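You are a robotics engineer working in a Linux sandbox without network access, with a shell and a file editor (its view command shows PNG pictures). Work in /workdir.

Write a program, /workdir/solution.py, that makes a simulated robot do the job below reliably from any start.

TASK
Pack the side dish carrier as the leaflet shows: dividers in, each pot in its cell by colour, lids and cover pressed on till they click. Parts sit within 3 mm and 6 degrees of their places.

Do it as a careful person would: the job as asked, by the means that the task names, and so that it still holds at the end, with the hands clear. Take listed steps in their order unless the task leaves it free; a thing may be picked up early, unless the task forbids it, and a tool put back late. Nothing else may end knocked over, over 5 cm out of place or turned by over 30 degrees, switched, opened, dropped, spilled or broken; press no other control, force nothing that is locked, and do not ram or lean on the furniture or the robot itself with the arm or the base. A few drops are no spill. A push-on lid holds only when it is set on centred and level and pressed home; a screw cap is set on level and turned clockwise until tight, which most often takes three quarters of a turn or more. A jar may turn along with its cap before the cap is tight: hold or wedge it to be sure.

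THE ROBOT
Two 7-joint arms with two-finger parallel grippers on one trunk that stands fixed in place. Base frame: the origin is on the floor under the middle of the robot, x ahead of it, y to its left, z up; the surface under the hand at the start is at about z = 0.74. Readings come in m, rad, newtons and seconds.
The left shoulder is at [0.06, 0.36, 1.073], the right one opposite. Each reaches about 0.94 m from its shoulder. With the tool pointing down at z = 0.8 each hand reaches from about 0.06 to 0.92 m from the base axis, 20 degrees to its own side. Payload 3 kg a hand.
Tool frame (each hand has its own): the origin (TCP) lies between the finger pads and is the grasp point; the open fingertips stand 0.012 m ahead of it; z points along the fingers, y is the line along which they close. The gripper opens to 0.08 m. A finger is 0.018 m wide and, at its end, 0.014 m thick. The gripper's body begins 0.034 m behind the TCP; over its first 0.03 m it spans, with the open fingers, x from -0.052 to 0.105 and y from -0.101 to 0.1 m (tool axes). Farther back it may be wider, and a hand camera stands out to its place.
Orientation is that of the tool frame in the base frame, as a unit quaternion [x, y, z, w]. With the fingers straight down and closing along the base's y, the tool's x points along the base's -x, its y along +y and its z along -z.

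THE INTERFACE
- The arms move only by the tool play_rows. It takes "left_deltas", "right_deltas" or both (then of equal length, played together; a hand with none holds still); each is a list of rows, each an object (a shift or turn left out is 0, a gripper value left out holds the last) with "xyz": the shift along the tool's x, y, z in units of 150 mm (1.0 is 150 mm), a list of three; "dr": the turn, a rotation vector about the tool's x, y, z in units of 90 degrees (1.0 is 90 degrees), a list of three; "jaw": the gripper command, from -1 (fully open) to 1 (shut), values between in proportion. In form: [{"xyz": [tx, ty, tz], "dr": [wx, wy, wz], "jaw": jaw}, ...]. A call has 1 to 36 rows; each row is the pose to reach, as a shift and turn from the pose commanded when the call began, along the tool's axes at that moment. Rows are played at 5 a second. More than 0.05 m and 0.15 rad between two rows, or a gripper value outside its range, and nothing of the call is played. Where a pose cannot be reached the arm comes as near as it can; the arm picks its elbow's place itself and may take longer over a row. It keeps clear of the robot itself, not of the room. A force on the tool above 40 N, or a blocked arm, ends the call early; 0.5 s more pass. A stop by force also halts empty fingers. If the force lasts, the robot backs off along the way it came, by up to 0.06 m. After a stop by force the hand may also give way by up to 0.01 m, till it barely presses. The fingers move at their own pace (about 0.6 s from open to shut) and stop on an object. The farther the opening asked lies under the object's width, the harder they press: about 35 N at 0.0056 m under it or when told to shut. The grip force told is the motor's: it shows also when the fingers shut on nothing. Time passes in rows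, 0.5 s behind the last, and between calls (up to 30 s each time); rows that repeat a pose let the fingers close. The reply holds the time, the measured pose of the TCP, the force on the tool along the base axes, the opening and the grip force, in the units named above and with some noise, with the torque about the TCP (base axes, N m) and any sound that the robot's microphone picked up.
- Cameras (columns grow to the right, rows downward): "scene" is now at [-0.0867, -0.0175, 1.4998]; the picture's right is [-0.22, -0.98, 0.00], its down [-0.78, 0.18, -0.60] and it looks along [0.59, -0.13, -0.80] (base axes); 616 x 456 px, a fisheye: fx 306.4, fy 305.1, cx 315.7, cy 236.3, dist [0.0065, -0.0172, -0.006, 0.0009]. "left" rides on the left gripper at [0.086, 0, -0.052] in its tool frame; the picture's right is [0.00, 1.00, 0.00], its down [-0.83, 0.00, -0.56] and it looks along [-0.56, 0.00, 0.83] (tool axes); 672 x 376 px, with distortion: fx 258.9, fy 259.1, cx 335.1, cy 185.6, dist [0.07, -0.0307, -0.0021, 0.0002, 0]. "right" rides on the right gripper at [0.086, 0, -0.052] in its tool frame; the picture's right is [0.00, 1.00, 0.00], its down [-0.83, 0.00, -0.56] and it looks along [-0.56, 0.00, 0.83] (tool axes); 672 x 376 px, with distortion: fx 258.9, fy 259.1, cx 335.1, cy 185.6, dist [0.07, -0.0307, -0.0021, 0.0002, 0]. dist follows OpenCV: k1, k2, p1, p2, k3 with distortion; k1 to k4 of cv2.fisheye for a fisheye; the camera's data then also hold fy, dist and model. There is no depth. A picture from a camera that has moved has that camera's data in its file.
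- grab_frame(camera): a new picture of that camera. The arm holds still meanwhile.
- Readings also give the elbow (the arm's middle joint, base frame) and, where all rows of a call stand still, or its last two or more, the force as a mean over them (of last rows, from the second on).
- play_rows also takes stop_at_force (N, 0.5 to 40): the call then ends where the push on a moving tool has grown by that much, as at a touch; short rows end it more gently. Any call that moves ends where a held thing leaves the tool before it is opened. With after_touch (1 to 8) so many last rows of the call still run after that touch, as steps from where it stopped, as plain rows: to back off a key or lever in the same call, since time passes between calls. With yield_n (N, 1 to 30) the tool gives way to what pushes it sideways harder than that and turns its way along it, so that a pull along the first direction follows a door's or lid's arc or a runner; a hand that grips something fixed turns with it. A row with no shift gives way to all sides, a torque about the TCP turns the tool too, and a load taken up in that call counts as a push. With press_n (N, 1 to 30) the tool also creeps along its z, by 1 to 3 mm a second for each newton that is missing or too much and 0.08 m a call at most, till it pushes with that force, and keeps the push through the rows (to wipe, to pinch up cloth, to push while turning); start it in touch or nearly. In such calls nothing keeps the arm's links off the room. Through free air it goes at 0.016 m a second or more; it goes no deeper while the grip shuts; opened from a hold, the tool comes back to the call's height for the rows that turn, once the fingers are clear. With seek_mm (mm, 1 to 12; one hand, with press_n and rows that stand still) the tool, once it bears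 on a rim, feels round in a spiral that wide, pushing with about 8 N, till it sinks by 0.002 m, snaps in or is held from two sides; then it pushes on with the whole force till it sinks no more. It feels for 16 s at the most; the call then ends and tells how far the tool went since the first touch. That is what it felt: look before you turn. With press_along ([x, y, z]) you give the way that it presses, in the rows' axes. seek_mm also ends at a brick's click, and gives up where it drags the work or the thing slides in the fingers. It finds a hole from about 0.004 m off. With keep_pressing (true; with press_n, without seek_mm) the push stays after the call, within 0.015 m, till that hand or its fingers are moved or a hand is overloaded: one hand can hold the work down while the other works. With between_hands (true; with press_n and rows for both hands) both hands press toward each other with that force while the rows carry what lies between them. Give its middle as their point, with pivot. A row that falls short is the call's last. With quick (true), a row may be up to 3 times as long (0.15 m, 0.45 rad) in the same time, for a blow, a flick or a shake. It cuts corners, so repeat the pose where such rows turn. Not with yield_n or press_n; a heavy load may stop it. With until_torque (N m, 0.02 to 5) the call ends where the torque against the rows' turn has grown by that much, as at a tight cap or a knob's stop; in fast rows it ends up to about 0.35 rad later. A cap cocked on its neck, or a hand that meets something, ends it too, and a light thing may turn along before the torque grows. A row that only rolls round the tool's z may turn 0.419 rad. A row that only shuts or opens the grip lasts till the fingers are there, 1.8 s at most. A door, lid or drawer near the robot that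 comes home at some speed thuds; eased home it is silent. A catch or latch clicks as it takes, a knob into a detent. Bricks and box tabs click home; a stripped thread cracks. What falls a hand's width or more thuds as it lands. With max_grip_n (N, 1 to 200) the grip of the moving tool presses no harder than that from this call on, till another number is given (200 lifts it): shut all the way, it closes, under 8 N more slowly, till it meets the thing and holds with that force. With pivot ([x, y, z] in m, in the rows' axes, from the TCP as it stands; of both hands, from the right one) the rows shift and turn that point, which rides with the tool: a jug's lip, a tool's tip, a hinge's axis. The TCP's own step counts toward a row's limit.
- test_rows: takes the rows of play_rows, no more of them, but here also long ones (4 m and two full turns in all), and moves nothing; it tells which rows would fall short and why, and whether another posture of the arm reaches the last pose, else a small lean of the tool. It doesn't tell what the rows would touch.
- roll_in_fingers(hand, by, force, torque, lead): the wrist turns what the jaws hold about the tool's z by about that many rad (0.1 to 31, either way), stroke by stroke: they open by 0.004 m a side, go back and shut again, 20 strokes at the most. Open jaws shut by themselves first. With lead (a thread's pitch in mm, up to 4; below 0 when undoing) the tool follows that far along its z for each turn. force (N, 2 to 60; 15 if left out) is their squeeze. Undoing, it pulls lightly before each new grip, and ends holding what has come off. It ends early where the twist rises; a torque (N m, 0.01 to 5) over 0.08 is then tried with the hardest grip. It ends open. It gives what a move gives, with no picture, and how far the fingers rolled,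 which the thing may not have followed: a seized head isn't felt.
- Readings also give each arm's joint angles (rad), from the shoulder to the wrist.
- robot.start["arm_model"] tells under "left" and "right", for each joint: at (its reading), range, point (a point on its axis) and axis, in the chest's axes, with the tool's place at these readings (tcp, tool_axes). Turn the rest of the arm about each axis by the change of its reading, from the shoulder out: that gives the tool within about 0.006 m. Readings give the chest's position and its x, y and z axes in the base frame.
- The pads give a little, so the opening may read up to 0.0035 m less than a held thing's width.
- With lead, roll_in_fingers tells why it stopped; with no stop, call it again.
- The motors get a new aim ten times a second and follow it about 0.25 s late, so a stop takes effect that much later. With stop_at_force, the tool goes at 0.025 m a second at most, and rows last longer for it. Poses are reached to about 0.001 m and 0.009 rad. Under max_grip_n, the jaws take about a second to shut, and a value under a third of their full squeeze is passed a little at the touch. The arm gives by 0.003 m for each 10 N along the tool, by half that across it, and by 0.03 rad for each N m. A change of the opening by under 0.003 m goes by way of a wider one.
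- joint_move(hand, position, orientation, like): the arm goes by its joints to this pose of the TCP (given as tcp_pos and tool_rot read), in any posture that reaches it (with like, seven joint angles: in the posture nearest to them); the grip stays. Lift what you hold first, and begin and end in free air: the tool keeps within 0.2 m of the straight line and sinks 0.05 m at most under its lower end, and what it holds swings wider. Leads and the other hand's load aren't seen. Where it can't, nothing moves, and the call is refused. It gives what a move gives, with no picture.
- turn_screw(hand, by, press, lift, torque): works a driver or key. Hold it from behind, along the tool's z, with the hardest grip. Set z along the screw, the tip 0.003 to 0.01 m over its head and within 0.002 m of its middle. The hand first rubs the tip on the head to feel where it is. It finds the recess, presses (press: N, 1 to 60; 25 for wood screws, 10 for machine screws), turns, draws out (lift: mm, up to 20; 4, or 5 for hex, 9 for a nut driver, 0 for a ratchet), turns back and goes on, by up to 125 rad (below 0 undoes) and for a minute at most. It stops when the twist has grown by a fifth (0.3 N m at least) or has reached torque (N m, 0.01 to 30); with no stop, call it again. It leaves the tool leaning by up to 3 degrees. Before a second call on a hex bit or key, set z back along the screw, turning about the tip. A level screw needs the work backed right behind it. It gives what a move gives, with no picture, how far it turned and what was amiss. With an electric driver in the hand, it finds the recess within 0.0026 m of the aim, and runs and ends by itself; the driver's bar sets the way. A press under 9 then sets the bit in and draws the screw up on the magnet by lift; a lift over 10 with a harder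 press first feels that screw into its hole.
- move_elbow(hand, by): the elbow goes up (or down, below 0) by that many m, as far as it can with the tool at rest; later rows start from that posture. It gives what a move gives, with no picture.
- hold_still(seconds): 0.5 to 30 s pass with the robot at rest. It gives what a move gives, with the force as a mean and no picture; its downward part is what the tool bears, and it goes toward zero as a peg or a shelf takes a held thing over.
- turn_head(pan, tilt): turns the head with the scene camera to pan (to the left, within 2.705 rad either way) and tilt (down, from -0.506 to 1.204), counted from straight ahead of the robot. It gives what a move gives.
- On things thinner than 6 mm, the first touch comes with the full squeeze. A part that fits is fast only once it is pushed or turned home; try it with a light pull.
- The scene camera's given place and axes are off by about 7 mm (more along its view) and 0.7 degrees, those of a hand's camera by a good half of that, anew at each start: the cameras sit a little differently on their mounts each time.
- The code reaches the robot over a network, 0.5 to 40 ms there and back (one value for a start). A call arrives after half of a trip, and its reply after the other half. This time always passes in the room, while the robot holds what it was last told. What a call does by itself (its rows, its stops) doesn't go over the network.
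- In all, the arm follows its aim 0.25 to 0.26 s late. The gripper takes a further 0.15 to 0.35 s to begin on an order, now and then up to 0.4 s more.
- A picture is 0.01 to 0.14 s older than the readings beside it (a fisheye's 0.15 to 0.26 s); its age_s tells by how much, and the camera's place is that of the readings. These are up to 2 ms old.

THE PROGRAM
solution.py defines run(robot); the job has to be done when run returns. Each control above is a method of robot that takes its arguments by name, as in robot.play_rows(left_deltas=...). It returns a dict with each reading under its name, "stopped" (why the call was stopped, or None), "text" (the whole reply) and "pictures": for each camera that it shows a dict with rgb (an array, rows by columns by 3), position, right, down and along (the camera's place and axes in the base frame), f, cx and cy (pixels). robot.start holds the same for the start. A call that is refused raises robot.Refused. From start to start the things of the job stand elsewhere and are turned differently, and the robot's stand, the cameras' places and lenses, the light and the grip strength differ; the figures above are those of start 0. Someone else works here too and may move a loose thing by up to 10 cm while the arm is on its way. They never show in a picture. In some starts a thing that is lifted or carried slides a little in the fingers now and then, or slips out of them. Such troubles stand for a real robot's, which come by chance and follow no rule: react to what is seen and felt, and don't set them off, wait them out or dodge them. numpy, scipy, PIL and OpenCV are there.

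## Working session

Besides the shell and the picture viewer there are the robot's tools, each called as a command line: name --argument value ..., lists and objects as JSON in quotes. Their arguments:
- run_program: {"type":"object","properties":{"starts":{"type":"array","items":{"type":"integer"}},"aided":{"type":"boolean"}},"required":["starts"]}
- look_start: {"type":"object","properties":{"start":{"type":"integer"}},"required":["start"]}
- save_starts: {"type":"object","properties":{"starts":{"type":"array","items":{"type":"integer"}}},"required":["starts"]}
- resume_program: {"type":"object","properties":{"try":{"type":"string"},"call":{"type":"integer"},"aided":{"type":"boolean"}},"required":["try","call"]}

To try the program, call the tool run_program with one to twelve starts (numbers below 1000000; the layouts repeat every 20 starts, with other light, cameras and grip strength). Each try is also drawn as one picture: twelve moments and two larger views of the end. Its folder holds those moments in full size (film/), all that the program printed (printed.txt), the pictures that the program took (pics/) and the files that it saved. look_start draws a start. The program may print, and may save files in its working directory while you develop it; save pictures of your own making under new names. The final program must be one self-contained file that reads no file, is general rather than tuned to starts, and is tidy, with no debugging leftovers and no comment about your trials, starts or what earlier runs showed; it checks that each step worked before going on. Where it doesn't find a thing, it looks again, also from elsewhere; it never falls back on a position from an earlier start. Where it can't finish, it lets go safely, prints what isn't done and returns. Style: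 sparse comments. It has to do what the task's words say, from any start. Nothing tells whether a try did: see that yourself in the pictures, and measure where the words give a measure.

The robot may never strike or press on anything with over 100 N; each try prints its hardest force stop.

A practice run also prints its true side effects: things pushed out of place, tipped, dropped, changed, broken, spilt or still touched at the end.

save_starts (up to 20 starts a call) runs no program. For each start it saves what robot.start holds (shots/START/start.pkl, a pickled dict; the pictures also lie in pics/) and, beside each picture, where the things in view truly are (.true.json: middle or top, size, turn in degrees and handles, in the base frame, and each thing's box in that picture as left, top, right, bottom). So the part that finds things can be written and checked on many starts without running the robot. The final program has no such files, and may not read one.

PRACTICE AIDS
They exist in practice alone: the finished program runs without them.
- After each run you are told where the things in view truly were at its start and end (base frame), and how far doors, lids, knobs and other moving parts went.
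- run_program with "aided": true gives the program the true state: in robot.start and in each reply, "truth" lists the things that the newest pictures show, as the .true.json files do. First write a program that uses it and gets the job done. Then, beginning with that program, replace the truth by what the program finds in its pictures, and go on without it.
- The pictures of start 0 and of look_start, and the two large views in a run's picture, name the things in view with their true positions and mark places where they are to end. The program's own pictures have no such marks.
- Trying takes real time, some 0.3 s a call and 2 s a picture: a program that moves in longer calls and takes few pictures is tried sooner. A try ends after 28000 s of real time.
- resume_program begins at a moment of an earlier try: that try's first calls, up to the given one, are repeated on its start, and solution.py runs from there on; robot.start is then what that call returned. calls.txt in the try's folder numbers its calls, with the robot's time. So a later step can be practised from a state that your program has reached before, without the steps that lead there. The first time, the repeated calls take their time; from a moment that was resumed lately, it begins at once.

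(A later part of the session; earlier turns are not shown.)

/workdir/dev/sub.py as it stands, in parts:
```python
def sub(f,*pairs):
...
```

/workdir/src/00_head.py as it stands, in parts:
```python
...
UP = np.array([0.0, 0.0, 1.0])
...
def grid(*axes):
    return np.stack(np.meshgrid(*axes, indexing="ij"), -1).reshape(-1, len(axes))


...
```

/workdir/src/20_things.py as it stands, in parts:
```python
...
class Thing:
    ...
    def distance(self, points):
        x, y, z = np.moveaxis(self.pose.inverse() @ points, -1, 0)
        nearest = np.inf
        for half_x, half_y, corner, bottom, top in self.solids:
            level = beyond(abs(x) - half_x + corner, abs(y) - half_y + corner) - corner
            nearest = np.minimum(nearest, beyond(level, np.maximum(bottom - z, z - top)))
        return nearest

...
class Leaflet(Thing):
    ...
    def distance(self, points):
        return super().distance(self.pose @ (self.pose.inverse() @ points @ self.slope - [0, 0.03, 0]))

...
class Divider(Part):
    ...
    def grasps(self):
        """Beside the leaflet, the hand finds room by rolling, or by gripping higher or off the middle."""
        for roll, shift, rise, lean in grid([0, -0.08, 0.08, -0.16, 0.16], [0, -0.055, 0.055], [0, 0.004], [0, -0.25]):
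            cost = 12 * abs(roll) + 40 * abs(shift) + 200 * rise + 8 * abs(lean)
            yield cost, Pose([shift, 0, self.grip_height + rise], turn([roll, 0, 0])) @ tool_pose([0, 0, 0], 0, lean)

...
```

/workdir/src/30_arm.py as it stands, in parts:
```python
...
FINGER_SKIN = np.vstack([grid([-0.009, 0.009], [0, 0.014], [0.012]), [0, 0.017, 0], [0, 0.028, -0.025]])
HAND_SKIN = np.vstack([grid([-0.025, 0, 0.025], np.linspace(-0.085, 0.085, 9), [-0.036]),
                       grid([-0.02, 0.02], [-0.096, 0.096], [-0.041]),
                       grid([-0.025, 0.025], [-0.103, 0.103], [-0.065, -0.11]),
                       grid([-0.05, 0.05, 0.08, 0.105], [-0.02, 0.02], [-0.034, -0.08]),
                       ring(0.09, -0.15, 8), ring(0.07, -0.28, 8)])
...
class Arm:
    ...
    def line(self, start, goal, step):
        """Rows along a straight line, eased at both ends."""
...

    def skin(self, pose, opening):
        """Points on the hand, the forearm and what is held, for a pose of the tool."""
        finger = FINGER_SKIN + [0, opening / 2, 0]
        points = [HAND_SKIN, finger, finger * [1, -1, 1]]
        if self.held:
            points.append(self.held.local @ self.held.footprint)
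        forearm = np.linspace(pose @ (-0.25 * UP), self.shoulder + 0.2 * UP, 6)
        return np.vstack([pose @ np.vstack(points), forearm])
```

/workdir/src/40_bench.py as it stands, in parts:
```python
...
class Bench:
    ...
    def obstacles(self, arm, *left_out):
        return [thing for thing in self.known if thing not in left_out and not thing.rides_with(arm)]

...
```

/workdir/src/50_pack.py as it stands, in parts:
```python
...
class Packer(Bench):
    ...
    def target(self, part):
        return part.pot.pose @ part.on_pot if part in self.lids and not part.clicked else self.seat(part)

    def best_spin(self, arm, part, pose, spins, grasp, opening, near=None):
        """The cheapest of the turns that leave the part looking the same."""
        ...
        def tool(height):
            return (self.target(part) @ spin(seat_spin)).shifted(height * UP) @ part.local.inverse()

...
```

```bash
cd /workdir; cat src/40_bench.py src/50_pack.py
```

```text
# ---------------------------------------------------------------- finding things and getting about

SEARCH_SPOTS = [(0.55, -0.12), (0.5, 0.2), (0.55, -0.42), (0.36, -0.05), (0.7, 0.15), (0.7, -0.25), (0.38, 0.35)]
MOUNT_SLACK = [0.006] * 3 + [0.01] * 3


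def viewpoint(target, distance, yaw, lean):
    pose = tool_pose(target, yaw, lean)
    return pose.shifted(-pose.R @ (LENS @ (distance * UP)))


class Bench:
    """Knows where things are, and moves the arms among them."""

    def __init__(self, robot, things):
        self.things = things
        self.arms = [Arm(robot, "right"), Arm(robot, "left")]
        self.busy = self.arms[0]

    @property
    def known(self):
        return [thing for thing in self.things if thing.found]

    def other(self, arm):
        return self.arms[arm is self.arms[0]]

    def obstacles(self, arm, *left_out):
        return [thing for thing in self.known if thing not in left_out and not thing.rides_with(arm)]

    def effort(self, arm, pose, opening, obstacles):
        """The cost of a tool pose in strain and crowding; infinite if it cannot be taken."""
        cost = arm.strain(pose)
        if cost < np.inf and obstacles:
            skin = arm.skin(pose, opening)
            gaps = np.array([thing.distance(skin).min() for thing in obstacles])
            cost += np.inf if gaps.min() < 0 else np.sum(12 * np.exp(-gaps / 0.005))
        return cost

    def go(self, arm, goal, opening=None):
        """Moves to the goal, over whatever is in the way."""
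        obstacles, start = self.obstacles(arm), arm.aim
        for height in np.arange(min(start.p[2], goal.p[2]), TABLE + 0.5, 0.008):
            first, last = (pose.at_height(max(height, pose.p[2])) for pose in (start, goal))
            swept = np.vstack([arm.skin(pose, width) for pose in arm.line(first, last, 0.015)
                               for width in {arm.opening, opening or arm.opening}])
            if all(thing.distance(swept).min() > 0.011 for thing in obstacles):
                break
        way = [high for high, low in ((first, start), (last, goal)) if high.p[2] > low.p[2]]
        arm.move(*way, goal, step=0.03 if arm.held else 0.045, opening=opening)

    def park(self, arm):
        rest = tool_pose([0.42, arm.side * 0.52, TABLE + 0.26], arm.side * 0.2)
        if length(arm.aim.p - rest.p) > 0.02:
            self.go(arm, rest)

    def use(self, arm):
        self.park(self.other(arm))
        self.busy = arm

    def vantage(self, arm, target, distance, yaw, lean, lanes=()):
        """The feasible viewpoint that is closest to the wanted one."""
        obstacles, best = self.obstacles(arm) + list(lanes), (np.inf, None)
        changes = grid(np.linspace(-3, 3, 31), np.linspace(-0.3, 0.6, 7), [1, 0.85, 1.15])
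        costs = (changes - [0, 0, 1]) ** 2 @ [3, 12, 50]
        for index in np.argsort(costs):
            if costs[index] < best[0]:
                swing, tip, scale = changes[index]
                pose = viewpoint(target, distance * scale, yaw + swing, lean + tip)
                cost = costs[index] + self.effort(arm, pose, 0.08, obstacles)
                best = (cost, pose) if cost < best[0] else best
        if best[1] is None:
            raise Trouble(f"the {arm.name} hand has no place to look from")
        return best[1]

    def look(self, arm, target, distance, yaw, lean):
        self.go(arm, self.vantage(arm, target, distance, yaw, lean), 0.08)
        return arm.look()

    def detect(self, thing, views, middle=None, reach=0.5, slack=0):
        """Searches the table in each view in turn, and judges the guesses by all of them."""
        best = (thing.sure - 0.2, None)
        for view in views:
            starts = table_guesses(view, thing, self.known, view.pose.p if middle is None else middle, reach)
            score, pose = best_fit(views, thing, self.known, starts, thing.level_slack + slack, 0.65)
            if score > best[0] and abs(pose.p[2] - TABLE) < 0.02 and is_free(pose.p[None], thing, self.known)[0]:
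                best = score, pose
            if best[0] > thing.sure:
                break
        if best[1] is not None:
            thing.holder, thing.pose, thing.found = None, best[1].at_height(TABLE + thing.rest), True
        return best[1] is not None

    def track(self, thing, views, dead_band=0.0, needed=0.4):
        """Measures a thing near where it was, and tells whether it is there."""
        score, pose = best_fit(views, thing, self.known, [thing.pose], thing.level_slack, needed)
        if score < thing.sure:
            offsets = np.linspace(-0.015, 0.015, 13)
            turns = [turn(yaw * UP) @ thing.pose.R for yaw in (np.linspace(-0.12, 0.12, 9) if thing.symmetry else [0])]
            starts = guesses(views[-1], thing, thing.pose.p + grid(offsets, offsets, [0]), turns, 0.0025, 3)
            score, pose = best_fit(views, thing, self.known, [thing.pose] + starts, thing.level_slack, needed)
        if score < thing.sure and not thing.holder and self.detect(thing, views[::-1], thing.pose.p, 0.13):
            if support(views, thing, self.known, needed) > score + 0.05:
                return True
            dead_band = 0.0
        if score < thing.sure - 0.25:
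            return False
        if thing.offset_from(pose) > dead_band:
            thing.pose = pose
        return True

    def notice_changes(self, view):
        for thing in self.known:
            if not thing.holder and length(thing.pose.p - view.pose.p) < 0.4:
                match = Match(view, thing, self.known, 4)
                if match.usable.mean() > 0.6 and match.weights.sum() < 0.4 * match.usable.sum():
                    self.detect(thing, [view], thing.pose.p, 0.13)

    def find(self, thing, slack=0):
        """Looks where the thing was, then all over the table."""
        spots = [thing.pose.p[:2]] * thing.found + SEARCH_SPOTS
        for x, y in spots:
            arm = self.arms[int(y > 0)]
            self.use(arm)
            bearing = arm.bearing((x, y))
            views = [self.look(arm, [x, y, TABLE], 0.36, bearing + arm.side * swing, -0.2) for swing in (0.4, -0.8)]
            if self.detect(thing, views, slack=slack):
                return
        raise Lost(f"the {thing.name} is nowhere to be seen standing on the table")


# ---------------------------------------------------------------- packing

CELLS = {"red": (-1, 1), "green": (0, 1), "yellow": (1, 1), "black": (-1, -1), "white": (0, -1), "blue": (1, -1)}
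GRIP_SLACK = [0.004, 0, 0.004, 0, 0.1, 0]


class Packer(Bench):
    def __init__(self, robot):
        floor, pitch = Pan.floor, Pan.pitch
        self.pan, self.leaflet = Pan("pan"), Leaflet("leaflet")
        self.dividers = [Divider("long divider", upright([0, 0, floor]), 0.0995),
                         Divider("left short divider", upright([-pitch / 2, 0, floor], np.pi / 2), 0.0655),
                         Divider("right short divider", upright([pitch / 2, 0, floor], np.pi / 2), 0.0655)]
        self.pots = [Pot(colour, upright([x * pitch, y * pitch / 2, floor])) for colour, (x, y) in CELLS.items()]
        self.lids = [Lid(pot) for pot in self.pots]
        self.cover = Cover("cover", upright([0, 0, 0.016]))
        self.parts = self.dividers + self.pots + self.lids + [self.cover]
        super().__init__(robot, [self.pan, self.leaflet] + self.parts)

    def survey(self):
        """Finds everything, and learns from the pan and the lids how the hand cameras are mounted."""
        pan, wide, close = self.pan, [], []
        for x, y in SEARCH_SPOTS:
            self.use(self.arms[int(y > 0)])
            wide = [self.look(self.busy, [x, y, TABLE], 0.42, 0, -0.45)]
            self.detect(self.cover, wide, slack=[0, 0, 0.01, 0, 0, 0])
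            if self.detect(pan, wide, slack=[0, 0, 0.01, 0, 0, 0]):
                break
        else:
            raise Lost("the pan is nowhere to be seen")
        for arm in self.arms:
            self.use(arm)
            for yaw, lean in ((1.0, -0.15), (-0.3, -0.35), (-1.9, -0.1)):
                close.append(self.look(arm, pan.pose.p, 0.27, arm.side * yaw, lean))
            close.insert(0, self.look(arm, pan.pose.p + [0.17, 0, 0], 0.28, -arm.side * 0.3, -0.15))
            wide.append(self.look(arm, pan.pose.p + [0.02, arm.side * 0.27, 0], 0.4, 0, -0.25))
        mounts = {arm.camera: MOUNT_SLACK for arm in self.arms}
        fit(wide + close, {pan: pan.level_slack, **mounts}, [], (20, 14, 10, 6, 4, 2.5))
        marks = [pan] + [lid for lid in self.lids if self.detect(lid, wide + close)]
        fit(wide + close, {**{mark: mark.level_slack for mark in marks}, **mounts}, self.known)
        for thing in sorted(self.pots, key=lambda pot: pot.colour in ("black", "white")) + [self.cover]:
            self.detect(thing, wide + close)
        for thing in self.dividers + [self.leaflet]:
            self.detect(thing, close + wide)
        for part in self.parts:
            if not part.found:
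                self.find(part)

    def seat(self, part):
        """Where the part belongs, with the pan read as the leaflet shows it: from the robot's side."""
        pan = self.pan.pose
        return pan @ spin(np.pi * (pan.R[0, 1] < 0)) @ part.seat

    def target(self, part):
        return part.pot.pose @ part.on_pot if part in self.lids and not part.clicked else self.seat(part)

    def best_spin(self, arm, part, pose, spins, grasp, opening, near=None):
        """The cheapest of the turns that leave the part looking the same."""
        obstacles, options = self.obstacles(arm, part), []
        for yaw in spins:
            tool = pose @ spin(yaw) @ grasp
            cost = self.effort(arm, tool, opening, obstacles) + arm.strain(tool.shifted(0.08 * UP))
            options.append((cost + (0 if near is None else 0.2 * abs(arm.unwrapped_yaw(tool) - near)), yaw))
        return min(options)

    def plan(self, part, target):
        """Chooses the arm, the grasp and the turns at both ends."""
        best = (np.inf,)
        for arm in self.arms:
            for cost, grasp in part.grasps():
                cost += 1.5 * (arm is not self.busy)
                pick_cost, pick_spin = self.best_spin(arm, part, part.pose, part.pick_spins, grasp, part.opening)
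                if cost + pick_cost < best[0]:
                    near = arm.unwrapped_yaw(part.pose @ spin(pick_spin) @ grasp)
                    held = Pose(grasp.p, part.tilted_by(grasp).R.T @ grasp.R)
                    seat_cost, seat_spin = self.best_spin(arm, part, target.shifted(0.004 * UP), part.seat_spins,
                                                          held, part.release, near)
                    if cost + pick_cost + seat_cost < best[0]:
                        best = cost + pick_cost + seat_cost, arm, grasp, pick_spin, seat_spin
        if best[0] == np.inf:
            raise Lost(f"no hand can take the {part.name} to its place")
        return best[1:]

    def post_watcher(self, arm, part, target):
        """Brings the free hand to where its camera sees the part and the pan from the side."""
        watcher = self.other(arm)
        lanes = [Lane(arm.shoulder, pose.p) for pose in (target, part.pose)]
        across = abs(target.R[1, 0]) > 0.7
        yaw = -watcher.side * (0.7 if across else 1.3)
        self.go(watcher, self.vantage(watcher, target.p + 0.03 * UP, 0.35, yaw, 0.33, lanes), 0.08)

    def pick(self, part):
        """Takes the part from where it is seen last; returns the arm and the turn to seat it with."""
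        arm, grasp, pick_spin, seat_spin = self.plan(part, self.target(part))
        self.use(arm)
        expected = part.pose = part.pose @ spin(pick_spin)
        yaw = expected.yaw
        if part in self.dividers:
            yaw -= 0.7 * np.sign(yaw)
        view = self.look(arm, expected @ (0.6 * part.grip.p), 0.17 + part.radius, yaw, -0.2 * bool(part.symmetry))
        if part.holder:
            self.keep_track(self.pan, [view], 0.001)
        self.keep_track(part, [view], 0.0012 * bool(part.symmetry))
        self.notice_changes(view)
        if length(part.pose.p - expected.p) > 0.01 or abs(wrap(part.pose.yaw - expected.yaw)) > 0.1 * bool(part.symmetry) + 7 * (not part.symmetry):
            raise Moved(f"the {part.name} has moved")
        if not part.symmetry:
            part.pose = Pose(part.pose.p, expected.R)
        tool = part.pose @ grasp
        self.go(arm, tool @ Pose(-0.03 * UP), part.opening)
        if part.needs_watching:
            self.post_watcher(arm, part, self.target(part))
        if not arm.feel(tool, 4) and length(arm.pose.p - tool.p) > 0.003:
            raise Trouble(f"the hand met something on its way down to the {part.name}")
        if support([arm.look()], part, self.known, 0.3, 0.003) < 0.35:
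            raise Trouble(f"the {part.name} is not between the fingers")
        tilt = part.tilted_by(grasp)
        part.pose = part.pose @ tilt
        arm.play([Pose(part.pose @ grasp.p, tool.R)] * 3, 0, max_grip_n=part.squeeze)
        if not max(part.width - 0.005, 0.0012) < arm.opening < part.width + 0.002:
            raise Trouble(f"the fingers shut to {arm.opening * 1000:.1f} mm on the {part.name}")
        part.ride_with(arm)
        axes = grasp.R.T @ tilt.R
        part.local = Pose((part.local @ grasp.p) * [1, 0, 1] - axes @ grasp.p, axes)
        arm.held = part
        arm.move(arm.aim.shifted(0.015 * part.pose.R[:, 2]), step=0.008)
        return arm, seat_spin

    def keep_track(self, thing, views, dead_band=0.0, needed=0.4):
        if not self.track(thing, views, dead_band, needed):
            raise Missing(thing)

    def check_grip(self, part, views):
        """Measures how the part sits in the fingers."""
        score, pose = best_fit(views, part, [], [part.pose], GRIP_SLACK, 0.3)
        if score < part.sure:
            offsets, held = np.linspace(-0.015, 0.015, 16), part.pose
            places = held @ grid(offsets, [0], offsets)
            turns = [held.R @ turn([0, pitch, 0]) for pitch in np.linspace(-0.3, 0.3, 21)]
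            starts = [start for view in views for start in guesses(view, part, places, turns, 0.002, 3)]
            score, pose = best_fit(views, part, [], [held] + starts, GRIP_SLACK, 0.3)
        if score > support(views, part, [], 0.3, 0.001) + 0.15 and part.offset_from(pose) > 0.0015:
            print(f"The {part.name} has slid by {part.offset_from(pose) * 1000:.0f} mm in the fingers.")
            part.pose = pose

    def place(self, arm, part, seat_spin):
        def tool(height):
            return (self.target(part) @ spin(seat_spin)).shifted(height * UP) @ part.local.inverse()

        hover = tool(part.depth + 0.008)
        if part in self.lids and not part.clicked:
            hover = tool(0.075)
        self.go(arm, hover)
        views = [arm.look()]
        if part.needs_watching:
            views.append(self.other(arm).look())
            views[1].hide_hand(arm.pose, arm.opening)
        self.check_grip(part, views)
        self.keep_track(self.pan, views, 0.002 if part is self.cover else 0.001, 0.25)
        if part in self.lids and not part.clicked:
            self.keep_track(part.pot, views, 0.002, 0.25)
        arm.move(tool(part.depth), step=0.015)
        arm.sounds = ""
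        goal = tool(0)
        arm.feel(goal.shifted(-0.005 * UP), 4)
        if part.clicks and not part.clicked:
            self.press_till_click(arm, part, goal)
        elif arm.pose.p[2] > goal.p[2] + 0.002 and part in self.dividers:
            arm.press(10, 10, yield_n=3)
        if arm.pose.p[2] > goal.p[2] + (0.018 if part in self.dividers else 0.004):
            raise Trouble(f"the {part.name} stopped {(arm.pose.p[2] - goal.p[2]) * 1000:.0f} mm over its seat")
        self.let_go(arm, self.pan, self.seat(part).p[2])
        if part in self.lids:
            part.pot.holder, part.pot.local = part, part.on_pot.inverse()

    def press_till_click(self, arm, part, goal):
        arm.press(15, 5)
        if "snap" not in arm.sounds:
            arm.press(28, 8)
        if "snap" not in arm.sounds:
            arm.press(28, 8, seek_mm=4)
        part.clicked = "snap" in arm.sounds
        if not part.clicked:
            raise Trouble(f"the {part.name} did not click")

    def let_go(self, arm, holder, height):
        part = arm.held
        part.ride_with(holder)
        part.pose = upright(part.pose.p, part.pose.yaw).at_height(height)
        arm.held = None
        arm.jaws(part.release)
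        arm.move(arm.aim.shifted(0.03 * UP), step=0.02)

    def inspect(self, arm, parts):
        """Looks into the pan and marks which of the parts sit in their places."""
        view = self.look(arm, self.pan.pose.p + 0.03 * UP, 0.25, arm.pose.yaw, -0.4)
        if self.cover not in parts:
            self.keep_track(self.pan, [view])
        for part in parts:
            self.keep_track(part, [view])
            part.done = part.offset_from(self.seat(part)) < (0.003 if part.symmetry else 0.002)

    def recover(self, trouble):
        arm = self.busy
        if arm.held and arm.opening < max(arm.held.width - 0.008, 0.0012):
            arm.held.ride_with(None)
            arm.held = None
        raise Lost(str(trouble))

    def pack(self):
        self.survey()
        for part in self.parts:
            for _ in range(4):
                try:
                    arm, seat_spin = self.pick(part)
                    self.place(arm, part, seat_spin)
                    self.inspect(arm, [part])
                except Moved as trouble:
                    print(trouble)
                except Trouble as trouble:
                    self.recover(trouble)
                if part.done:
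                    break
            else:
                raise Lost(f"the {part.name} would not go into its place")


def run(robot):
    packer = Packer(robot)
    try:
        packer.pack()
    except Lost as reason:
        print(f"Giving up: {reason}.")
    for arm in packer.arms:
        if not arm.held:
            packer.park(arm)
```

```bash
cd /workdir; cat dev/hooks.py dev/t9.py dev/off.py dev/sub.py dev/lm.py
```

```text
# ---- development hooks
import pickle as _pk, time as _time, builtins as _bi
_LOG = []
_TR = open('trace.txt', 'w')
_P = []
def trace(*a):
    _bi.print(*a, file=_TR, flush=True)
def print(*a):
    trace('PRINT', *a); _bi.print(*a)
np.set_printoptions(suppress=True, linewidth=200, precision=4)
def _mm(v): return np.round(np.array(v) * 1000, 1)
_play, _look = Arm.play, Arm.look
_N = [0]
def _play2(self, poses, opening=None, **o):
    try:
        return _play(self, poses, opening, **o)
    finally:
        t, g, r = self.pose, poses[-1], self.reply
        extra = {k: v for k, v in r.items() if k not in self.robot.start and 'allow' not in k and 'mean force' not in k and not k.startswith('stopped in')}
        st = r['stopped'] or ''
        trace(f"  #{_N[0]} t{r['clock']} {self.name[0]} n{len(poses)} {t.p} y{t.yaw:.2f} e{_mm(t.p-g.p)} {np.round(turn_vector(t.R@g.R.T)*1000).astype(int)} F{r[self.name+'_wrist_force']} w{self.opening}",
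              {k: v for k, v in o.items() if k != 'press_along'} or '', 'TOUCH' if 'as much as was asked' in st else st, extra or '', '|', r[self.name+'_joint angles'])
def _state():
    return {t.name: (t.pose.p, t.pose.R, getattr(t.holder, 'name', None)) for t in _P[0].known} if _P else {}
def _look2(self):
    v = _look(self)
    trace(f'  #{_N[0]} picture {len(_LOG)} {self.name}')
    pic = dict(v.picture); pic['rgb'] = cv2.imencode('.png', pic['rgb'])[1]
    _LOG.append((self.name, pic, {k: x for k, x in self.robot.last.items() if k != 'pictures'}, f'#{_N[0]}', (self.camera.mount.p, self.camera.mount.R), _state(), self.robot.truth))
    v.index = len(_LOG) - 1
    return v
Arm.play, Arm.look = _play2, _look2
class _Spy:
    def __init__(s, r): s._r = r; s.start = s.last = r.start; s.Refused = r.Refused; s.truth = None
    def __getattr__(s, n):
        def f(**k):
            r = getattr(s._r, n)(**k); _N[0] += 1
            if n == 'grab_frame': s.truth = r.get('truth')
            elif 'clock' in r: s.last = r
            return r
        return f
_NAMES = dict(red='kimchi', green='spinach', yellow='radish', black='black', white='sprout', blue='seaweed')
def _err(t):
    T = _P[0].arms[0].robot.truth
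    key = 'lid' if isinstance(t, Lid) else _NAMES[t.colour] if isinstance(t, Pot) else 'short' if 'short' in t.name else t.name
    E = [t.pose.p[:2] - x['centre'][:2] for x in T or [] if key in x['name']]
    return f'err{_mm(min(E, key=length))}' if E else ''
def _wrap(cls, name):
    f = getattr(cls, name)
    def g(self, thing, views, *a, **k):
        p0, t0 = thing.pose, _time.process_time()
        oth = [] if name == 'check_grip' else self.known
        s0 = support(views, thing, oth, .25) if thing.found else 0
        ex = ''
        if name != 'detect':
            s, p = best_fit(views, thing, oth, [p0], GRIP_SLACK if name == 'check_grip' else thing.level_slack, .25)
            if p: ex = f'fit {s:.2f} {_mm((p@thing.grip.p-p0@thing.grip.p)@(p0.R if name == "check_grip" else np.eye(3)))} {_mm(turn_vector(p0.R.T@p.R)).round().astype(int)}'
        r = f(self, thing, views, *a, **k)
        trace(f'{name} {thing.name} {r} {s0:.2f}->{support(views, thing, oth, .25):.2f} {ex} at {thing.pose.p} y{thing.pose.yaw:.3f} moved {thing.offset_from(p0)*1000:.1f} {_err(thing)} {_time.process_time()-t0:.0f}s')
        return r
    setattr(cls, name, g)
_wrap(Bench, 'detect'); _wrap(Bench, 'track'); _wrap(Packer, 'check_grip')
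_init, _plan, _insp = Packer.__init__, Packer.plan, Packer.inspect
def _init2(self, robot):
    _init(self, robot); _P.append(self)
def _plan2(self, part, *a):
    r = _plan(self, part, *a)
    trace('PLAN', part.name, *[x.name if isinstance(x, Arm) else f'{_mm(x.p)} {turn_vector(x.R@FINGERS_DOWN).round(2)}' if isinstance(x, Pose) else np.round(x, 2) for x in r or []])
    return r
def _insp2(self, arm, parts, *a):
    r = _insp(self, arm, parts, *a)
    trace('INSPECT', [(p.name, bool(p.done), round(float(p.offset_from(self.seat(p))) * 1000, 1)) for p in parts])
    return r
Packer.__init__, Packer.plan, Packer.inspect = _init2, _plan2, _insp2
_run = run
def run(robot):
    try:
        _run(_Spy(robot))
    finally:
        _pk.dump(_LOG, open('log.pkl', 'wb'))
        _pk.dump(robot.start, open('start.pkl', 'wb'))
from off import *
import types
LF=[[0.738,-0.189,0],[0.743,-0.124,-0.261],[0.857,0.008,0],[0.712,-0.029,-0.02],[0.755,-0.044,0],[0.804,-0.047,-0.132],[0.825,0.058,-0.195],[0.743,0.092,-0.144],[0.743,0.092,-0.0],[0.833,-0.093,0.027],[0.882,-0.141,0.099],[0.861,-0.035,-0.112],[0.839,0.098,0],[0.741,-0.072,0.182],[0.773,-0.146,-0.15],[0.755,-0.039,-0.125],[0.908,-0.08,0],[0.771,-0.115,0],[0.888,-0.116,-0.139],[0.862,-0.105,0]]
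LF[7]=[.874,-.139,.098]
def world(s):
    P=Packer(types.SimpleNamespace(start=pickle.load(open(f'../shots/{s}/start.pkl','rb'))))
    for t,x in zip([P.pan]+P.parts,truth(s)): t.pose=x.pose;t.found=True
    P.leaflet.pose=upright([*LF[s][:2],TABLE],LF[s][2]-np.pi/2);P.leaflet.found=True
    return P
if __name__=='__main__':
  for s in range(20):
    P=world(s);out=[];t0=time.time()
    for p in P.parts[:-1]:
        try:
            arm,g,a,b=P.plan(p,P.target(p))[:4];P.busy=arm;r=turn_vector(g.R@FINGERS_DOWN)
            o=arm.name[0]+(f'({g.p[0]*1000:.0f},{(g.p[2]-p.grip_height)*1000:.0f},{r[0]:.2f},{-r[1]:.2f})' if abs(r).max()+abs(g.p-p.grip.p).max()>1e-4 else '')
            if p.needs_watching:
                G=[];P.go=lambda a,g,o=None:G.append(g);P.post_watcher(arm,p,P.target(p));o+=f'[{G[0].yaw:.1f},{np.arcsin(G[0].R[2,0])*-1:.2f}]'
            out.append(o)
        except (Lost,Trouble) as e: out.append('X' if isinstance(e,Lost) else 'T')
        p.pose=P.seat(p)
    print(s,*out,round(time.time()-t0))
import glob,pickle,json,time,sys
for f in sorted(glob.glob('/workdir/src/*.py')): exec(compile(open(f).read(),f,'exec'))
np.set_printoptions(suppress=True,linewidth=220,precision=2)
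def load(run):
    run=glob.glob(f'/workdir/runs/{run}')[0]; n=int(run.split('start')[1].split('_')[0])
    try: S=pickle.load(open(run+'/start.pkl','rb'))
    except FileNotFoundError: S=pickle.load(open(f'/workdir/shots/{n}/start.pkl','rb'))
    L=pickle.load(open(run+'/log.pkl','rb'))
    cams={h:Camera(S['pictures'][h],Pose(S[h+'_tcp_pos'],turn(turn_vector(np.transpose(S['chest axes'])@np.transpose(S['arm_model'][h]['tool_axes']))))) for h in('left','right')}
    class Views(list):
        def __getitem__(s,i):
            v=list.__getitem__(s,i)
            if v is None:
                e=L[i]
                if e[1]['rgb'].ndim<3: e[1]['rgb']=cv2.imdecode(e[1]['rgb'],1)
                v=s[i]=View(e[1],cams[e[0]]);v.hand=e[0];v.tool=v.nominal@LENS.inverse();v.entry=e
                v.hide_fingers(v.tool,e[2].get(e[0]+'_gripper_width',0.08))
            return v
    return Views([None]*len(L)),cams,n
COL=['red','green','yellow','black','white','blue']
def make(nm):
    t=Lid(Pot('red',Pose())) if nm.startswith('lid') else Pan('pan') if nm=='pan' else Divider(nm,Pose(),.0995 if 'long' in nm else .0655) if 'divider' in nm else Cover('cover',Pose()) if 'cover' in nm else Leaflet(nm) if 'leaf' in nm else Pot(nm.split()[0],Pose())
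    t.name=nm;t.found=True;return t
def state(v):
    out={};v.camera.mount=Pose(*v.entry[4])
    for k,x in v.entry[5].items(): out[k]=make(k);out[k].pose=Pose(*x[:2])
    return out
def truth(n):
    T=json.load(open(f'/workdir/shots/{n%20}/pics/000_scene.true.json'))['things'];out=[]
    for t in T:
        nm=t['name']
        th=make('pan' if 'pan' in nm else nm if 'pot' not in nm else 'lid' if 'lid' in nm else COL[[k in nm for k in('kimchi','spinach','radish','black','sprout','seaweed')].index(True)]+' pot')
        th.pose=upright([*t['centre'][:2],TABLE+th.rest],np.radians(t.get('yaw') or 0));th.true=th.pose;out.append(th)
    return out
def draw(v,things,sc=2,crop=None,others=None):
    im=v.picture['rgb'][...,::-1].copy(); im[v.clear==0]=im[v.clear==0]*[1,.7,1]
    im=cv2.resize(im,None,fx=sc,fy=sc,interpolation=cv2.INTER_CUBIC)
    for t in things:
        m=Match(v,t,things if others is None else others,1.5)
        for u,w,o in zip(v.project(m.points),m.weights,m.offsets):
            if abs(u).max()<2000: cv2.circle(im,tuple(map(int,np.round(((u+.5)*sc-.5)*16))),14,(0,255,0) if w>.3 and abs(o)<1.2 else (255,0,255),-1,cv2.LINE_AA,4)
    if crop is not None:
        u=v.project(crop[0]);w,h=crop[1:];im=cv2.getRectSubPix(im,(int(w*sc),int(h*sc)),(float(round(u[0]*sc)),float(round(u[1]*sc))))
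    return np.ascontiguousarray(im[::-1,::-1])
def sheet(ims,cols,out='/workdir/dev/m.png'):
    ims=list(ims)
    while len(ims)%cols: ims.append(0*ims[0])
    cv2.imwrite(out,np.vstack([np.hstack(ims[i:i+cols]) for i in range(0,len(ims),cols)]))
def sub(f,*pairs):
    import glob
    f,=glob.glob('/workdir/src/'+f+'*') or [f]
    s=open(f).read()
    for a,b in zip(pairs[::2],pairs[1::2]):
        if isinstance(a,tuple):
            assert s.count(a[0])==1,(f,a[0],s.count(a[0]))
            i=s.index(a[0]);j=s.index(a[1],i+len(a[0])) if a[1] else len(s);s=s[:i]+b+s[j:]
            continue
        assert s.count(a)==1,(f,a,s.count(a))
        s=s.replace(a,b)
    open(f,'w').write(s)
import pickle,cv2,numpy as np,sys
L=pickle.load(open(sys.argv[1]+'/log.pkl','rb'));cols=int(sys.argv[2]);sc=float(sys.argv[3])
def g(i):
    if L[i][1]['rgb'].ndim<3: L[i][1]['rgb']=cv2.imdecode(L[i][1]['rgb'],1)
    im=cv2.resize(np.ascontiguousarray(L[i][1]['rgb'][::-1,::-1,::-1]),None,fx=sc,fy=sc,interpolation=cv2.INTER_AREA); cv2.putText(im,f'{i} {L[i][3]}',(3,14),0,0.5,(0,255,255),1); return im
I=list(map(int,sys.argv[4:]))
cv2.imwrite('dev/m.png',np.vstack([np.hstack([g(i) for i in I[k:k+cols]]) for k in range(0,len(I),cols)]))
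```

```bash
cd /workdir/dev; cat > e1.py <<'EOF'
from sub import sub
sub('30', ('    def skin(self', ''), '''    def skin(self, pose, opening):
        """Points on the hand and the forearm, and on the fingers and what they hold, for a pose of the tool."""
        forearm = np.linspace(pose @ (-0.25 * UP), self.shoulder + 0.2 * UP, 6)
        finger = FINGER_SKIN + [0, opening / 2, 0]
        tips = [finger, finger * [1, -1, 1]]
        if self.held:
            tips.append(self.held.local @ self.held.footprint)
        return np.vstack([pose @ HAND_SKIN, forearm]), pose @ np.vstack(tips)

''')
sub('40', '''            skin = arm.skin(pose, opening)
            gaps = np.array([thing.distance(skin).min() for thing in obstacles])
''','''            hand, tips = arm.skin(pose, opening)
            gaps = np.array([min(thing.distance(hand).min(), 3 * thing.distance(tips).min()) for thing in obstacles])
''',
'''            swept = np.vstack([arm.skin(pose, width) for pose in arm.line(first, last, 0.015)
                               for width in {arm.opening, opening or arm.opening}])
''','''            swept = np.vstack([points for pose in arm.line(first, last, 0.015)
                               for width in {arm.opening, opening or arm.opening} for points in arm.skin(pose, width)])
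''')
sub('20','grid([0, -0.08, 0.08, -0.16, 0.16], [0, -0.055, 0.055], [0, 0.004], [0, -0.25])','grid([0, -0.08, 0.08, -0.16, 0.16], shifts, [0, 0.004], [0, -0.25])',
'''        for roll, shift, rise, lean in''','''        shifts = [0, -0.018, 0.018, -0.055, 0.055]
        for roll, shift, rise, lean in''')
sub('50','''    def best_spin(self, arm, part, pose, spins, grasp, opening, near=None):''','''    def best_spin(self, arm, obstacles, pose, spins, grasp, opening, near=None):''',
'obstacles, options = self.obstacles(arm, part), []','options = []',
'self.best_spin(arm, part, part.pose,','self.best_spin(arm, self.obstacles(arm, part), part.pose,',
'self.best_spin(arm, part, target.shifted','self.best_spin(arm, self.obstacles(arm, part, self.pan), target.shifted')
EOF
python e1.py; time python t9.py
```

```text
0 r(0,0,-0.08,-0.00)[-0.7,0.48] r(18,0,0.00,-0.00)[-1.3,0.48] r(18,0,0.00,-0.00)[-1.3,0.48] r r l l l l l l l l r r 4
1 r[-0.7,0.48] r(18,0,0.00,-0.00)[-1.3,0.48] r(18,0,0.00,-0.00)[-1.3,0.48] r r r r r(0,1,0.00,0.20) r r l l l(0,1,0.00,0.20) r r 3
2 l(-18,0,0.00,-0.00)[1.1,0.48] l(18,0,0.00,-0.00)[1.3,0.48] l(-18,0,0.00,-0.00)[1.3,0.48] l(0,1,0.00,-0.20) l l l l l l l l l l r 4
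3 r(0,0,-0.16,-0.00)[-1.3,0.33] r(18,0,0.00,-0.00)[-1.5,0.48] r(18,0,0.00,-0.00)[-1.5,0.48] r r(0,1,0.00,0.20) r(0,1,0.00,0.20) r l l l l l l l(0,1,0.00,-0.20) l 4
4 r[-1.5,0.48] r(18,0,0.00,-0.00)[-1.5,0.48] r(18,0,0.00,-0.00)[-1.5,0.48] r l l l(0,1,0.00,-0.20) l l l l l l l l 4
5 r[-0.9,0.48] r(-18,0,0.00,-0.00)[-1.3,0.48] r(18,0,0.00,-0.00)[-1.1,0.48] r r r r l l l l l l(0,1,0.00,0.20) r r 3
6 r[-1.1,0.48] r(18,0,0.00,-0.00)[-1.3,0.48] r(18,0,0.00,-0.00)[-1.3,0.48] r l l l l l l l l l r r 3
7 r(0,0,-0.16,-0.00)[-0.9,0.48] r(18,0,0.00,-0.00)[-1.3,0.48] r(-18,0,0.00,-0.00)[-1.3,0.48] r r(0,1,0.00,0.20) r r l l l l r r r r 3
8 r(0,0,-0.16,-0.00)[-1.1,0.33] r(18,0,0.00,-0.00)[-1.3,0.48] r(18,0,0.00,-0.00)[-1.3,0.48] r r(0,1,0.00,0.20) l l l l l l l l l r 3
9 r(-55,4,-0.16,-0.00)[-0.9,0.48] r(18,0,0.00,-0.00)[-1.3,0.48] r(-18,0,0.00,-0.00)[-1.3,0.48] r r r r l l(0,1,0.00,0.20) l l(0,1,0.00,0.20) r r r r 3
10 r[-0.9,0.48] r(18,0,0.00,-0.00)[-1.3,0.48] r(18,0,0.00,-0.00)[-1.3,0.48] r l r(0,1,0.00,0.20) r l l(0,1,0.00,0.20) l l r r r r 3
11 r(0,0,-0.08,-0.00)[-0.9,0.48] r(18,0,0.00,-0.00)[-1.3,0.48] r(18,0,0.00,-0.00)[-1.3,0.48] r r r r l l(0,1,0.00,0.20) l l(0,1,0.00,0.20) r r r r 3
12 l(0,0,0.08,-0.00)[0.7,0.48] l(18,0,0.00,-0.00)[1.3,0.48] l(-18,0,0.00,-0.00)[1.3,0.48] l l l l l l l l l l r r 2
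13 r[-1.3,0.33] r(18,0,0.00,-0.00)[-1.5,0.48] r(18,0,0.00,-0.00)[-1.5,0.48] r r r r l l l l l l l l(0,1,0.00,0.20) 3
14 r[-1.1,0.33] r(18,0,0.00,-0.00)[-1.5,0.48] r(18,0,0.00,-0.00)[-1.3,0.48] r(0,1,0.00,0.20) r(0,1,0.00,0.20) l l l l l l l l l(0,1,0.00,-0.20) r 3
15 r[-1.1,0.33] r(18,0,0.00,-0.00)[-1.5,0.48] r(18,0,0.00,-0.00)[-1.3,0.48] r r r r r(0,1,0.00,0.20) r r r r(0,1,0.00,-0.20) r r r 3
16 r(0,0,-0.16,-0.00)[-0.7,0.48] r(18,0,0.00,-0.00)[-1.3,0.48] r(-18,0,0.00,-0.00)[-1.3,0.48] l l l l l l l l l l r r 2
17 r(0,0,-0.08,-0.00)[-1.1,0.33] r(18,0,0.00,-0.00)[-1.3,0.48] r(18,0,0.00,-0.00)[-1.3,0.48] r r r r r(0,1,0.00,0.20) r r r r r r r 3
18 r(0,0,-0.16,-0.00)[-0.9,0.48] r(18,0,0.00,-0.00)[-1.3,0.48] r(-18,0,0.00,-0.00)[-1.3,0.48] r r(0,1,0.00,0.20) l(0,1,0.00,0.20) l l l l l l(0,1,0.00,0.20) r r r 2
19 r[-0.9,0.48] r(18,0,0.00,-0.00)[-1.3,0.48] r(18,0,0.00,-0.00)[-1.3,0.48] r l(0,1,0.00,0.20) l(0,1,0.00,0.20) l l l(0,1,0.00,0.20) l l r r r r 2
real	1m0.664s
user	1m0.230s
sys	0m0.084s
```

```bash
cd /workdir; cat src/*.py dev/hooks.py > solution.py; python -c "import solution"
```

```text
(no output)
```

run_program --starts '[6,9,2,14]' --aided true

```text
start 6: the program ran to its end; ended at 324 s after 199 calls; force stops 0; side effects: pot sprout lid is still touched; picture: runs/010_start6/film.png
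truly, at the start (base frame, m): carrier pan middle [0.551, -0.03, 0.753], turned -89.0 degrees; long divider middle [0.728, -0.003, 0.762], turned -75.0 degrees; short divider middle [0.67, -0.018, 0.762], turned -75.0 degrees; short divider middle [0.699, -0.01, 0.762], turned -75.0 degrees; kimchi pot middle [0.446, 0.297, 0.763], turned -70.0 degrees; spinach pot middle [0.699, 0.175, 0.763], turned -89.0 degrees; pickled radish pot middle [0.555, 0.292, 0.763], turned 17.0 degrees; black bean pot middle [0.417, 0.196, 0.763], turned 82.0 degrees; bean sprout pot middle [0.724, 0.257, 0.763], turned -82.0 degrees; seaweed pot middle [0.618, 0.168, 0.763], turned -40.0 degrees; pot lid middle [0.418, 0.102, 0.751], turned -41.0 degrees; pot lid middle [0.403, -0.023, 0.751], turned 49.0 degrees; pot lid middle [0.368, -0.177, 0.751], turned 119.0 degrees; pot lid middle [0.473, -0.203, 0.751], turned 88.0 degrees; pot lid middle [0.569, -0.212, 0.751], turned 95.0 degrees; pot lid middle [0.682, -0.319, 0.751], turned 167.0 degrees
truly, at the end (base frame, m): carrier pan middle [0.551, -0.03, 0.753], turned -89.0 degrees; long divider middle [0.552, -0.03, 0.761], turned -89.0 degrees; short divider middle [0.552, 0.004, 0.761], turned 1.0 degrees; short divider middle [0.552, -0.064, 0.761], turned 1.0 degrees; kimchi pot middle [0.584, 0.038, 0.791], turned -98.0 degrees; spinach pot middle [0.586, -0.03, 0.767], turned -88.0 degrees; pickled radish pot middle [0.586, -0.098, 0.767], turned -13.0 degrees; black bean pot middle [0.516, 0.038, 0.767], turned 68.0 degrees; bean sprout pot middle [0.517, -0.03, 0.767], turned -111.0 degrees; seaweed pot middle [0.519, -0.097, 0.767], turned -69.0 degrees; pot lid middle [0.418, 0.102, 0.751], turned -41.0 degrees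; pot lid middle [0.403, -0.023, 0.751], turned 49.0 degrees; pot lid middle [0.368, -0.177, 0.751], turned 119.0 degrees; pot lid middle [0.473, -0.203, 0.751], turned 88.0 degrees; pot lid middle [0.585, 0.038, 0.819], turned 68.0 degrees; pot lid middle [0.682, -0.319, 0.751], turned 167.0 degrees
The black pot has slid by 2 mm in the fingers.
The lid of the red pot has slid by 7 mm in the fingers.
Giving up: the pan is not where it was.

start 9: the program ran to its end; ended at 343 s after 203 calls; force stops 0; side effects: none; picture: runs/010_start9/film.png
truly, at the start (base frame, m): carrier pan middle [0.605, -0.17, 0.753], turned -90.0 degrees; long divider middle [0.792, -0.193, 0.762], turned -95.0 degrees; short divider middle [0.732, -0.188, 0.762], turned -95.0 degrees; short divider middle [0.762, -0.19, 0.762], turned -95.0 degrees; kimchi pot middle [0.463, 0.138, 0.763], turned 26.0 degrees; spinach pot middle [0.725, -0.041, 0.763], turned 83.0 degrees; pickled radish pot middle [0.567, 0.114, 0.763], turned -69.0 degrees; black bean pot middle [0.522, 0.037, 0.763], turned 88.0 degrees; bean sprout pot middle [0.691, 0.21, 0.763], turned 38.0 degrees; seaweed pot middle [0.704, 0.033, 0.763], turned -99.0 degrees; pot lid middle [0.473, -0.073, 0.751], turned -129.0 degrees; pot lid middle [0.479, -0.167, 0.751], turned 92.0 degrees; pot lid middle [0.452, -0.26, 0.751], turned -61.0 degrees; pot lid middle [0.539, -0.363, 0.751], turned 67.0 degrees; pot lid middle [0.625, -0.328, 0.751], turned 92.0 degrees; pot lid middle [0.769, -0.351, 0.751], turned 40.0 degrees
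truly, at the end (base frame, m): carrier pan middle [0.605, -0.17, 0.753], turned -90.0 degrees; long divider middle [0.605, -0.17, 0.761], turned -90.0 degrees; short divider middle [0.605, -0.136, 0.761], turned 180.0 degrees; short divider middle [0.606, -0.204, 0.761], turned -180.0 degrees; kimchi pot middle [0.638, -0.103, 0.767], turned 26.0 degrees; spinach pot middle [0.64, -0.17, 0.767], turned 69.0 degrees; pickled radish pot middle [0.64, -0.238, 0.767], turned -69.0 degrees; black bean pot middle [0.571, -0.1, 0.767], turned 88.0 degrees; bean sprout pot middle [0.571, -0.169, 0.767], turned 9.0 degrees; seaweed pot middle [0.572, -0.236, 0.767], turned -100.0 degrees; pot lid middle [0.473, -0.073, 0.751], turned -129.0 degrees; pot lid middle [0.479, -0.167, 0.751], turned 92.0 degrees; pot lid middle [0.452, -0.26, 0.751], turned -61.0 degrees; pot lid middle [0.638, -0.103, 0.795], turned 37.0 degrees; pot lid middle [0.625, -0.328, 0.751], turned 92.0 degrees; pot lid middle [0.769, -0.351, 0.751], turned 40.0 degrees
Giving up: the right arm did not arrive (out of reach).

start 2: the program ran to its end; ended at 116 s after 59 calls; force stops 0; side effects: none; picture: runs/010_start2/film.png
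truly, at the start (base frame, m): carrier pan middle [0.554, 0.046, 0.753], turned -95.0 degrees; long divider middle [0.754, 0.036, 0.762], turned -69.0 degrees; short divider middle [0.698, 0.015, 0.762], turned -69.0 degrees; short divider middle [0.726, 0.025, 0.762], turned -69.0 degrees; kimchi pot middle [0.412, 0.336, 0.763], turned 58.0 degrees; spinach pot middle [0.751, 0.191, 0.763], turned -177.0 degrees; pickled radish pot middle [0.557, 0.328, 0.763], turned 65.0 degrees; black bean pot middle [0.434, 0.218, 0.763], turned -48.0 degrees; bean sprout pot middle [0.674, 0.346, 0.763], turned -69.0 degrees; seaweed pot middle [0.549, 0.236, 0.763], turned 0.0 degrees; pot lid middle [0.413, 0.129, 0.751], turned 91.0 degrees; pot lid middle [0.415, 0.023, 0.751], turned 20.0 degrees; pot lid middle [0.412, -0.064, 0.751], turned 93.0 degrees; pot lid middle [0.425, -0.158, 0.751], turned 15.0 degrees; pot lid middle [0.535, -0.168, 0.751], turned 117.0 degrees; pot lid middle [0.679, -0.168, 0.751], turned 170.0 degrees
truly, at the end (base frame, m): carrier pan middle [0.554, 0.046, 0.753], turned -95.0 degrees; long divider middle [0.754, 0.036, 0.762], turned -69.0 degrees; short divider middle [0.698, 0.015, 0.762], turned -69.0 degrees; short divider middle [0.726, 0.025, 0.762], turned -69.0 degrees; kimchi pot middle [0.412, 0.336, 0.763], turned 58.0 degrees; spinach pot middle [0.751, 0.191, 0.763], turned -177.0 degrees; pickled radish pot middle [0.557, 0.328, 0.763], turned 65.0 degrees; black bean pot middle [0.434, 0.218, 0.763], turned -48.0 degrees; bean sprout pot middle [0.674, 0.346, 0.763], turned -69.0 degrees; seaweed pot middle [0.549, 0.236, 0.763], turned 0.0 degrees; pot lid middle [0.413, 0.129, 0.751], turned 91.0 degrees; pot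 lid middle [0.415, 0.023, 0.751], turned 20.0 degrees; pot lid middle [0.412, -0.064, 0.751], turned 93.0 degrees; pot lid middle [0.425, -0.158, 0.751], turned 15.0 degrees; pot lid middle [0.535, -0.168, 0.751], turned 117.0 degrees; pot lid middle [0.679, -0.168, 0.751], turned 170.0 degrees
Giving up: the blue pot is nowhere to be seen standing on the table.

start 14: the program ran to its end; ended at 298 s after 184 calls; force stops 0; side effects: none; picture: runs/010_start14/film.png
truly, at the start (base frame, m): carrier pan middle [0.505, -0.005, 0.753], turned -90.0 degrees; long divider middle [0.685, 0.003, 0.762], turned -74.0 degrees; short divider middle [0.627, -0.013, 0.762], turned -74.0 degrees; short divider middle [0.656, -0.005, 0.762], turned -74.0 degrees; kimchi pot middle [0.428, 0.318, 0.763], turned -155.0 degrees; spinach pot middle [0.615, 0.179, 0.763], turned 7.0 degrees; pickled radish pot middle [0.674, 0.353, 0.763], turned 108.0 degrees; black bean pot middle [0.373, 0.184, 0.763], turned 114.0 degrees; bean sprout pot middle [0.614, 0.26, 0.763], turned -18.0 degrees; seaweed pot middle [0.48, 0.21, 0.763], turned -104.0 degrees; pot lid middle [0.349, 0.092, 0.751], turned 103.0 degrees; pot lid middle [0.367, -0.01, 0.751], turned 89.0 degrees; pot lid middle [0.344, -0.133, 0.751], turned 92.0 degrees; pot lid middle [0.445, -0.187, 0.751], turned 98.0 degrees; pot lid middle [0.53, -0.183, 0.751], turned 93.0 degrees; pot lid middle [0.672, -0.157, 0.751], turned 124.0 degrees
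truly, at the end (base frame, m): carrier pan middle [0.505, -0.005, 0.753], turned -90.0 degrees; long divider middle [0.505, -0.004, 0.761], turned -90.0 degrees; short divider middle [0.505, 0.029, 0.761], turned 1.0 degrees; short divider middle [0.506, -0.039, 0.761], turned 0.0 degrees; kimchi pot middle [0.539, 0.063, 0.767], turned 175.0 degrees; spinach pot middle [0.539, -0.005, 0.767], turned -8.0 degrees; pickled radish pot middle [0.539, -0.072, 0.767], turned 63.0 degrees; black bean pot middle [0.471, 0.063, 0.767], turned 100.0 degrees; bean sprout pot middle [0.471, -0.005, 0.767], turned -48.0 degrees; seaweed pot middle [0.471, -0.073, 0.767], turned -134.0 degrees; pot lid middle [0.349, 0.092, 0.751], turned 103.0 degrees; pot lid middle [0.367, -0.01, 0.751], turned 89.0 degrees; pot lid middle [0.344, -0.133, 0.751], turned 92.0 degrees; pot lid middle [0.445, -0.187, 0.751], turned 98.0 degrees; pot lid middle [0.539, 0.063, 0.795], turned 123.0 degrees; pot lid middle [0.672, -0.157, 0.751], turned 124.0 degrees
The right short divider has slid by 6 mm in the fingers.
Giving up: the left arm did not arrive (out of reach).
```

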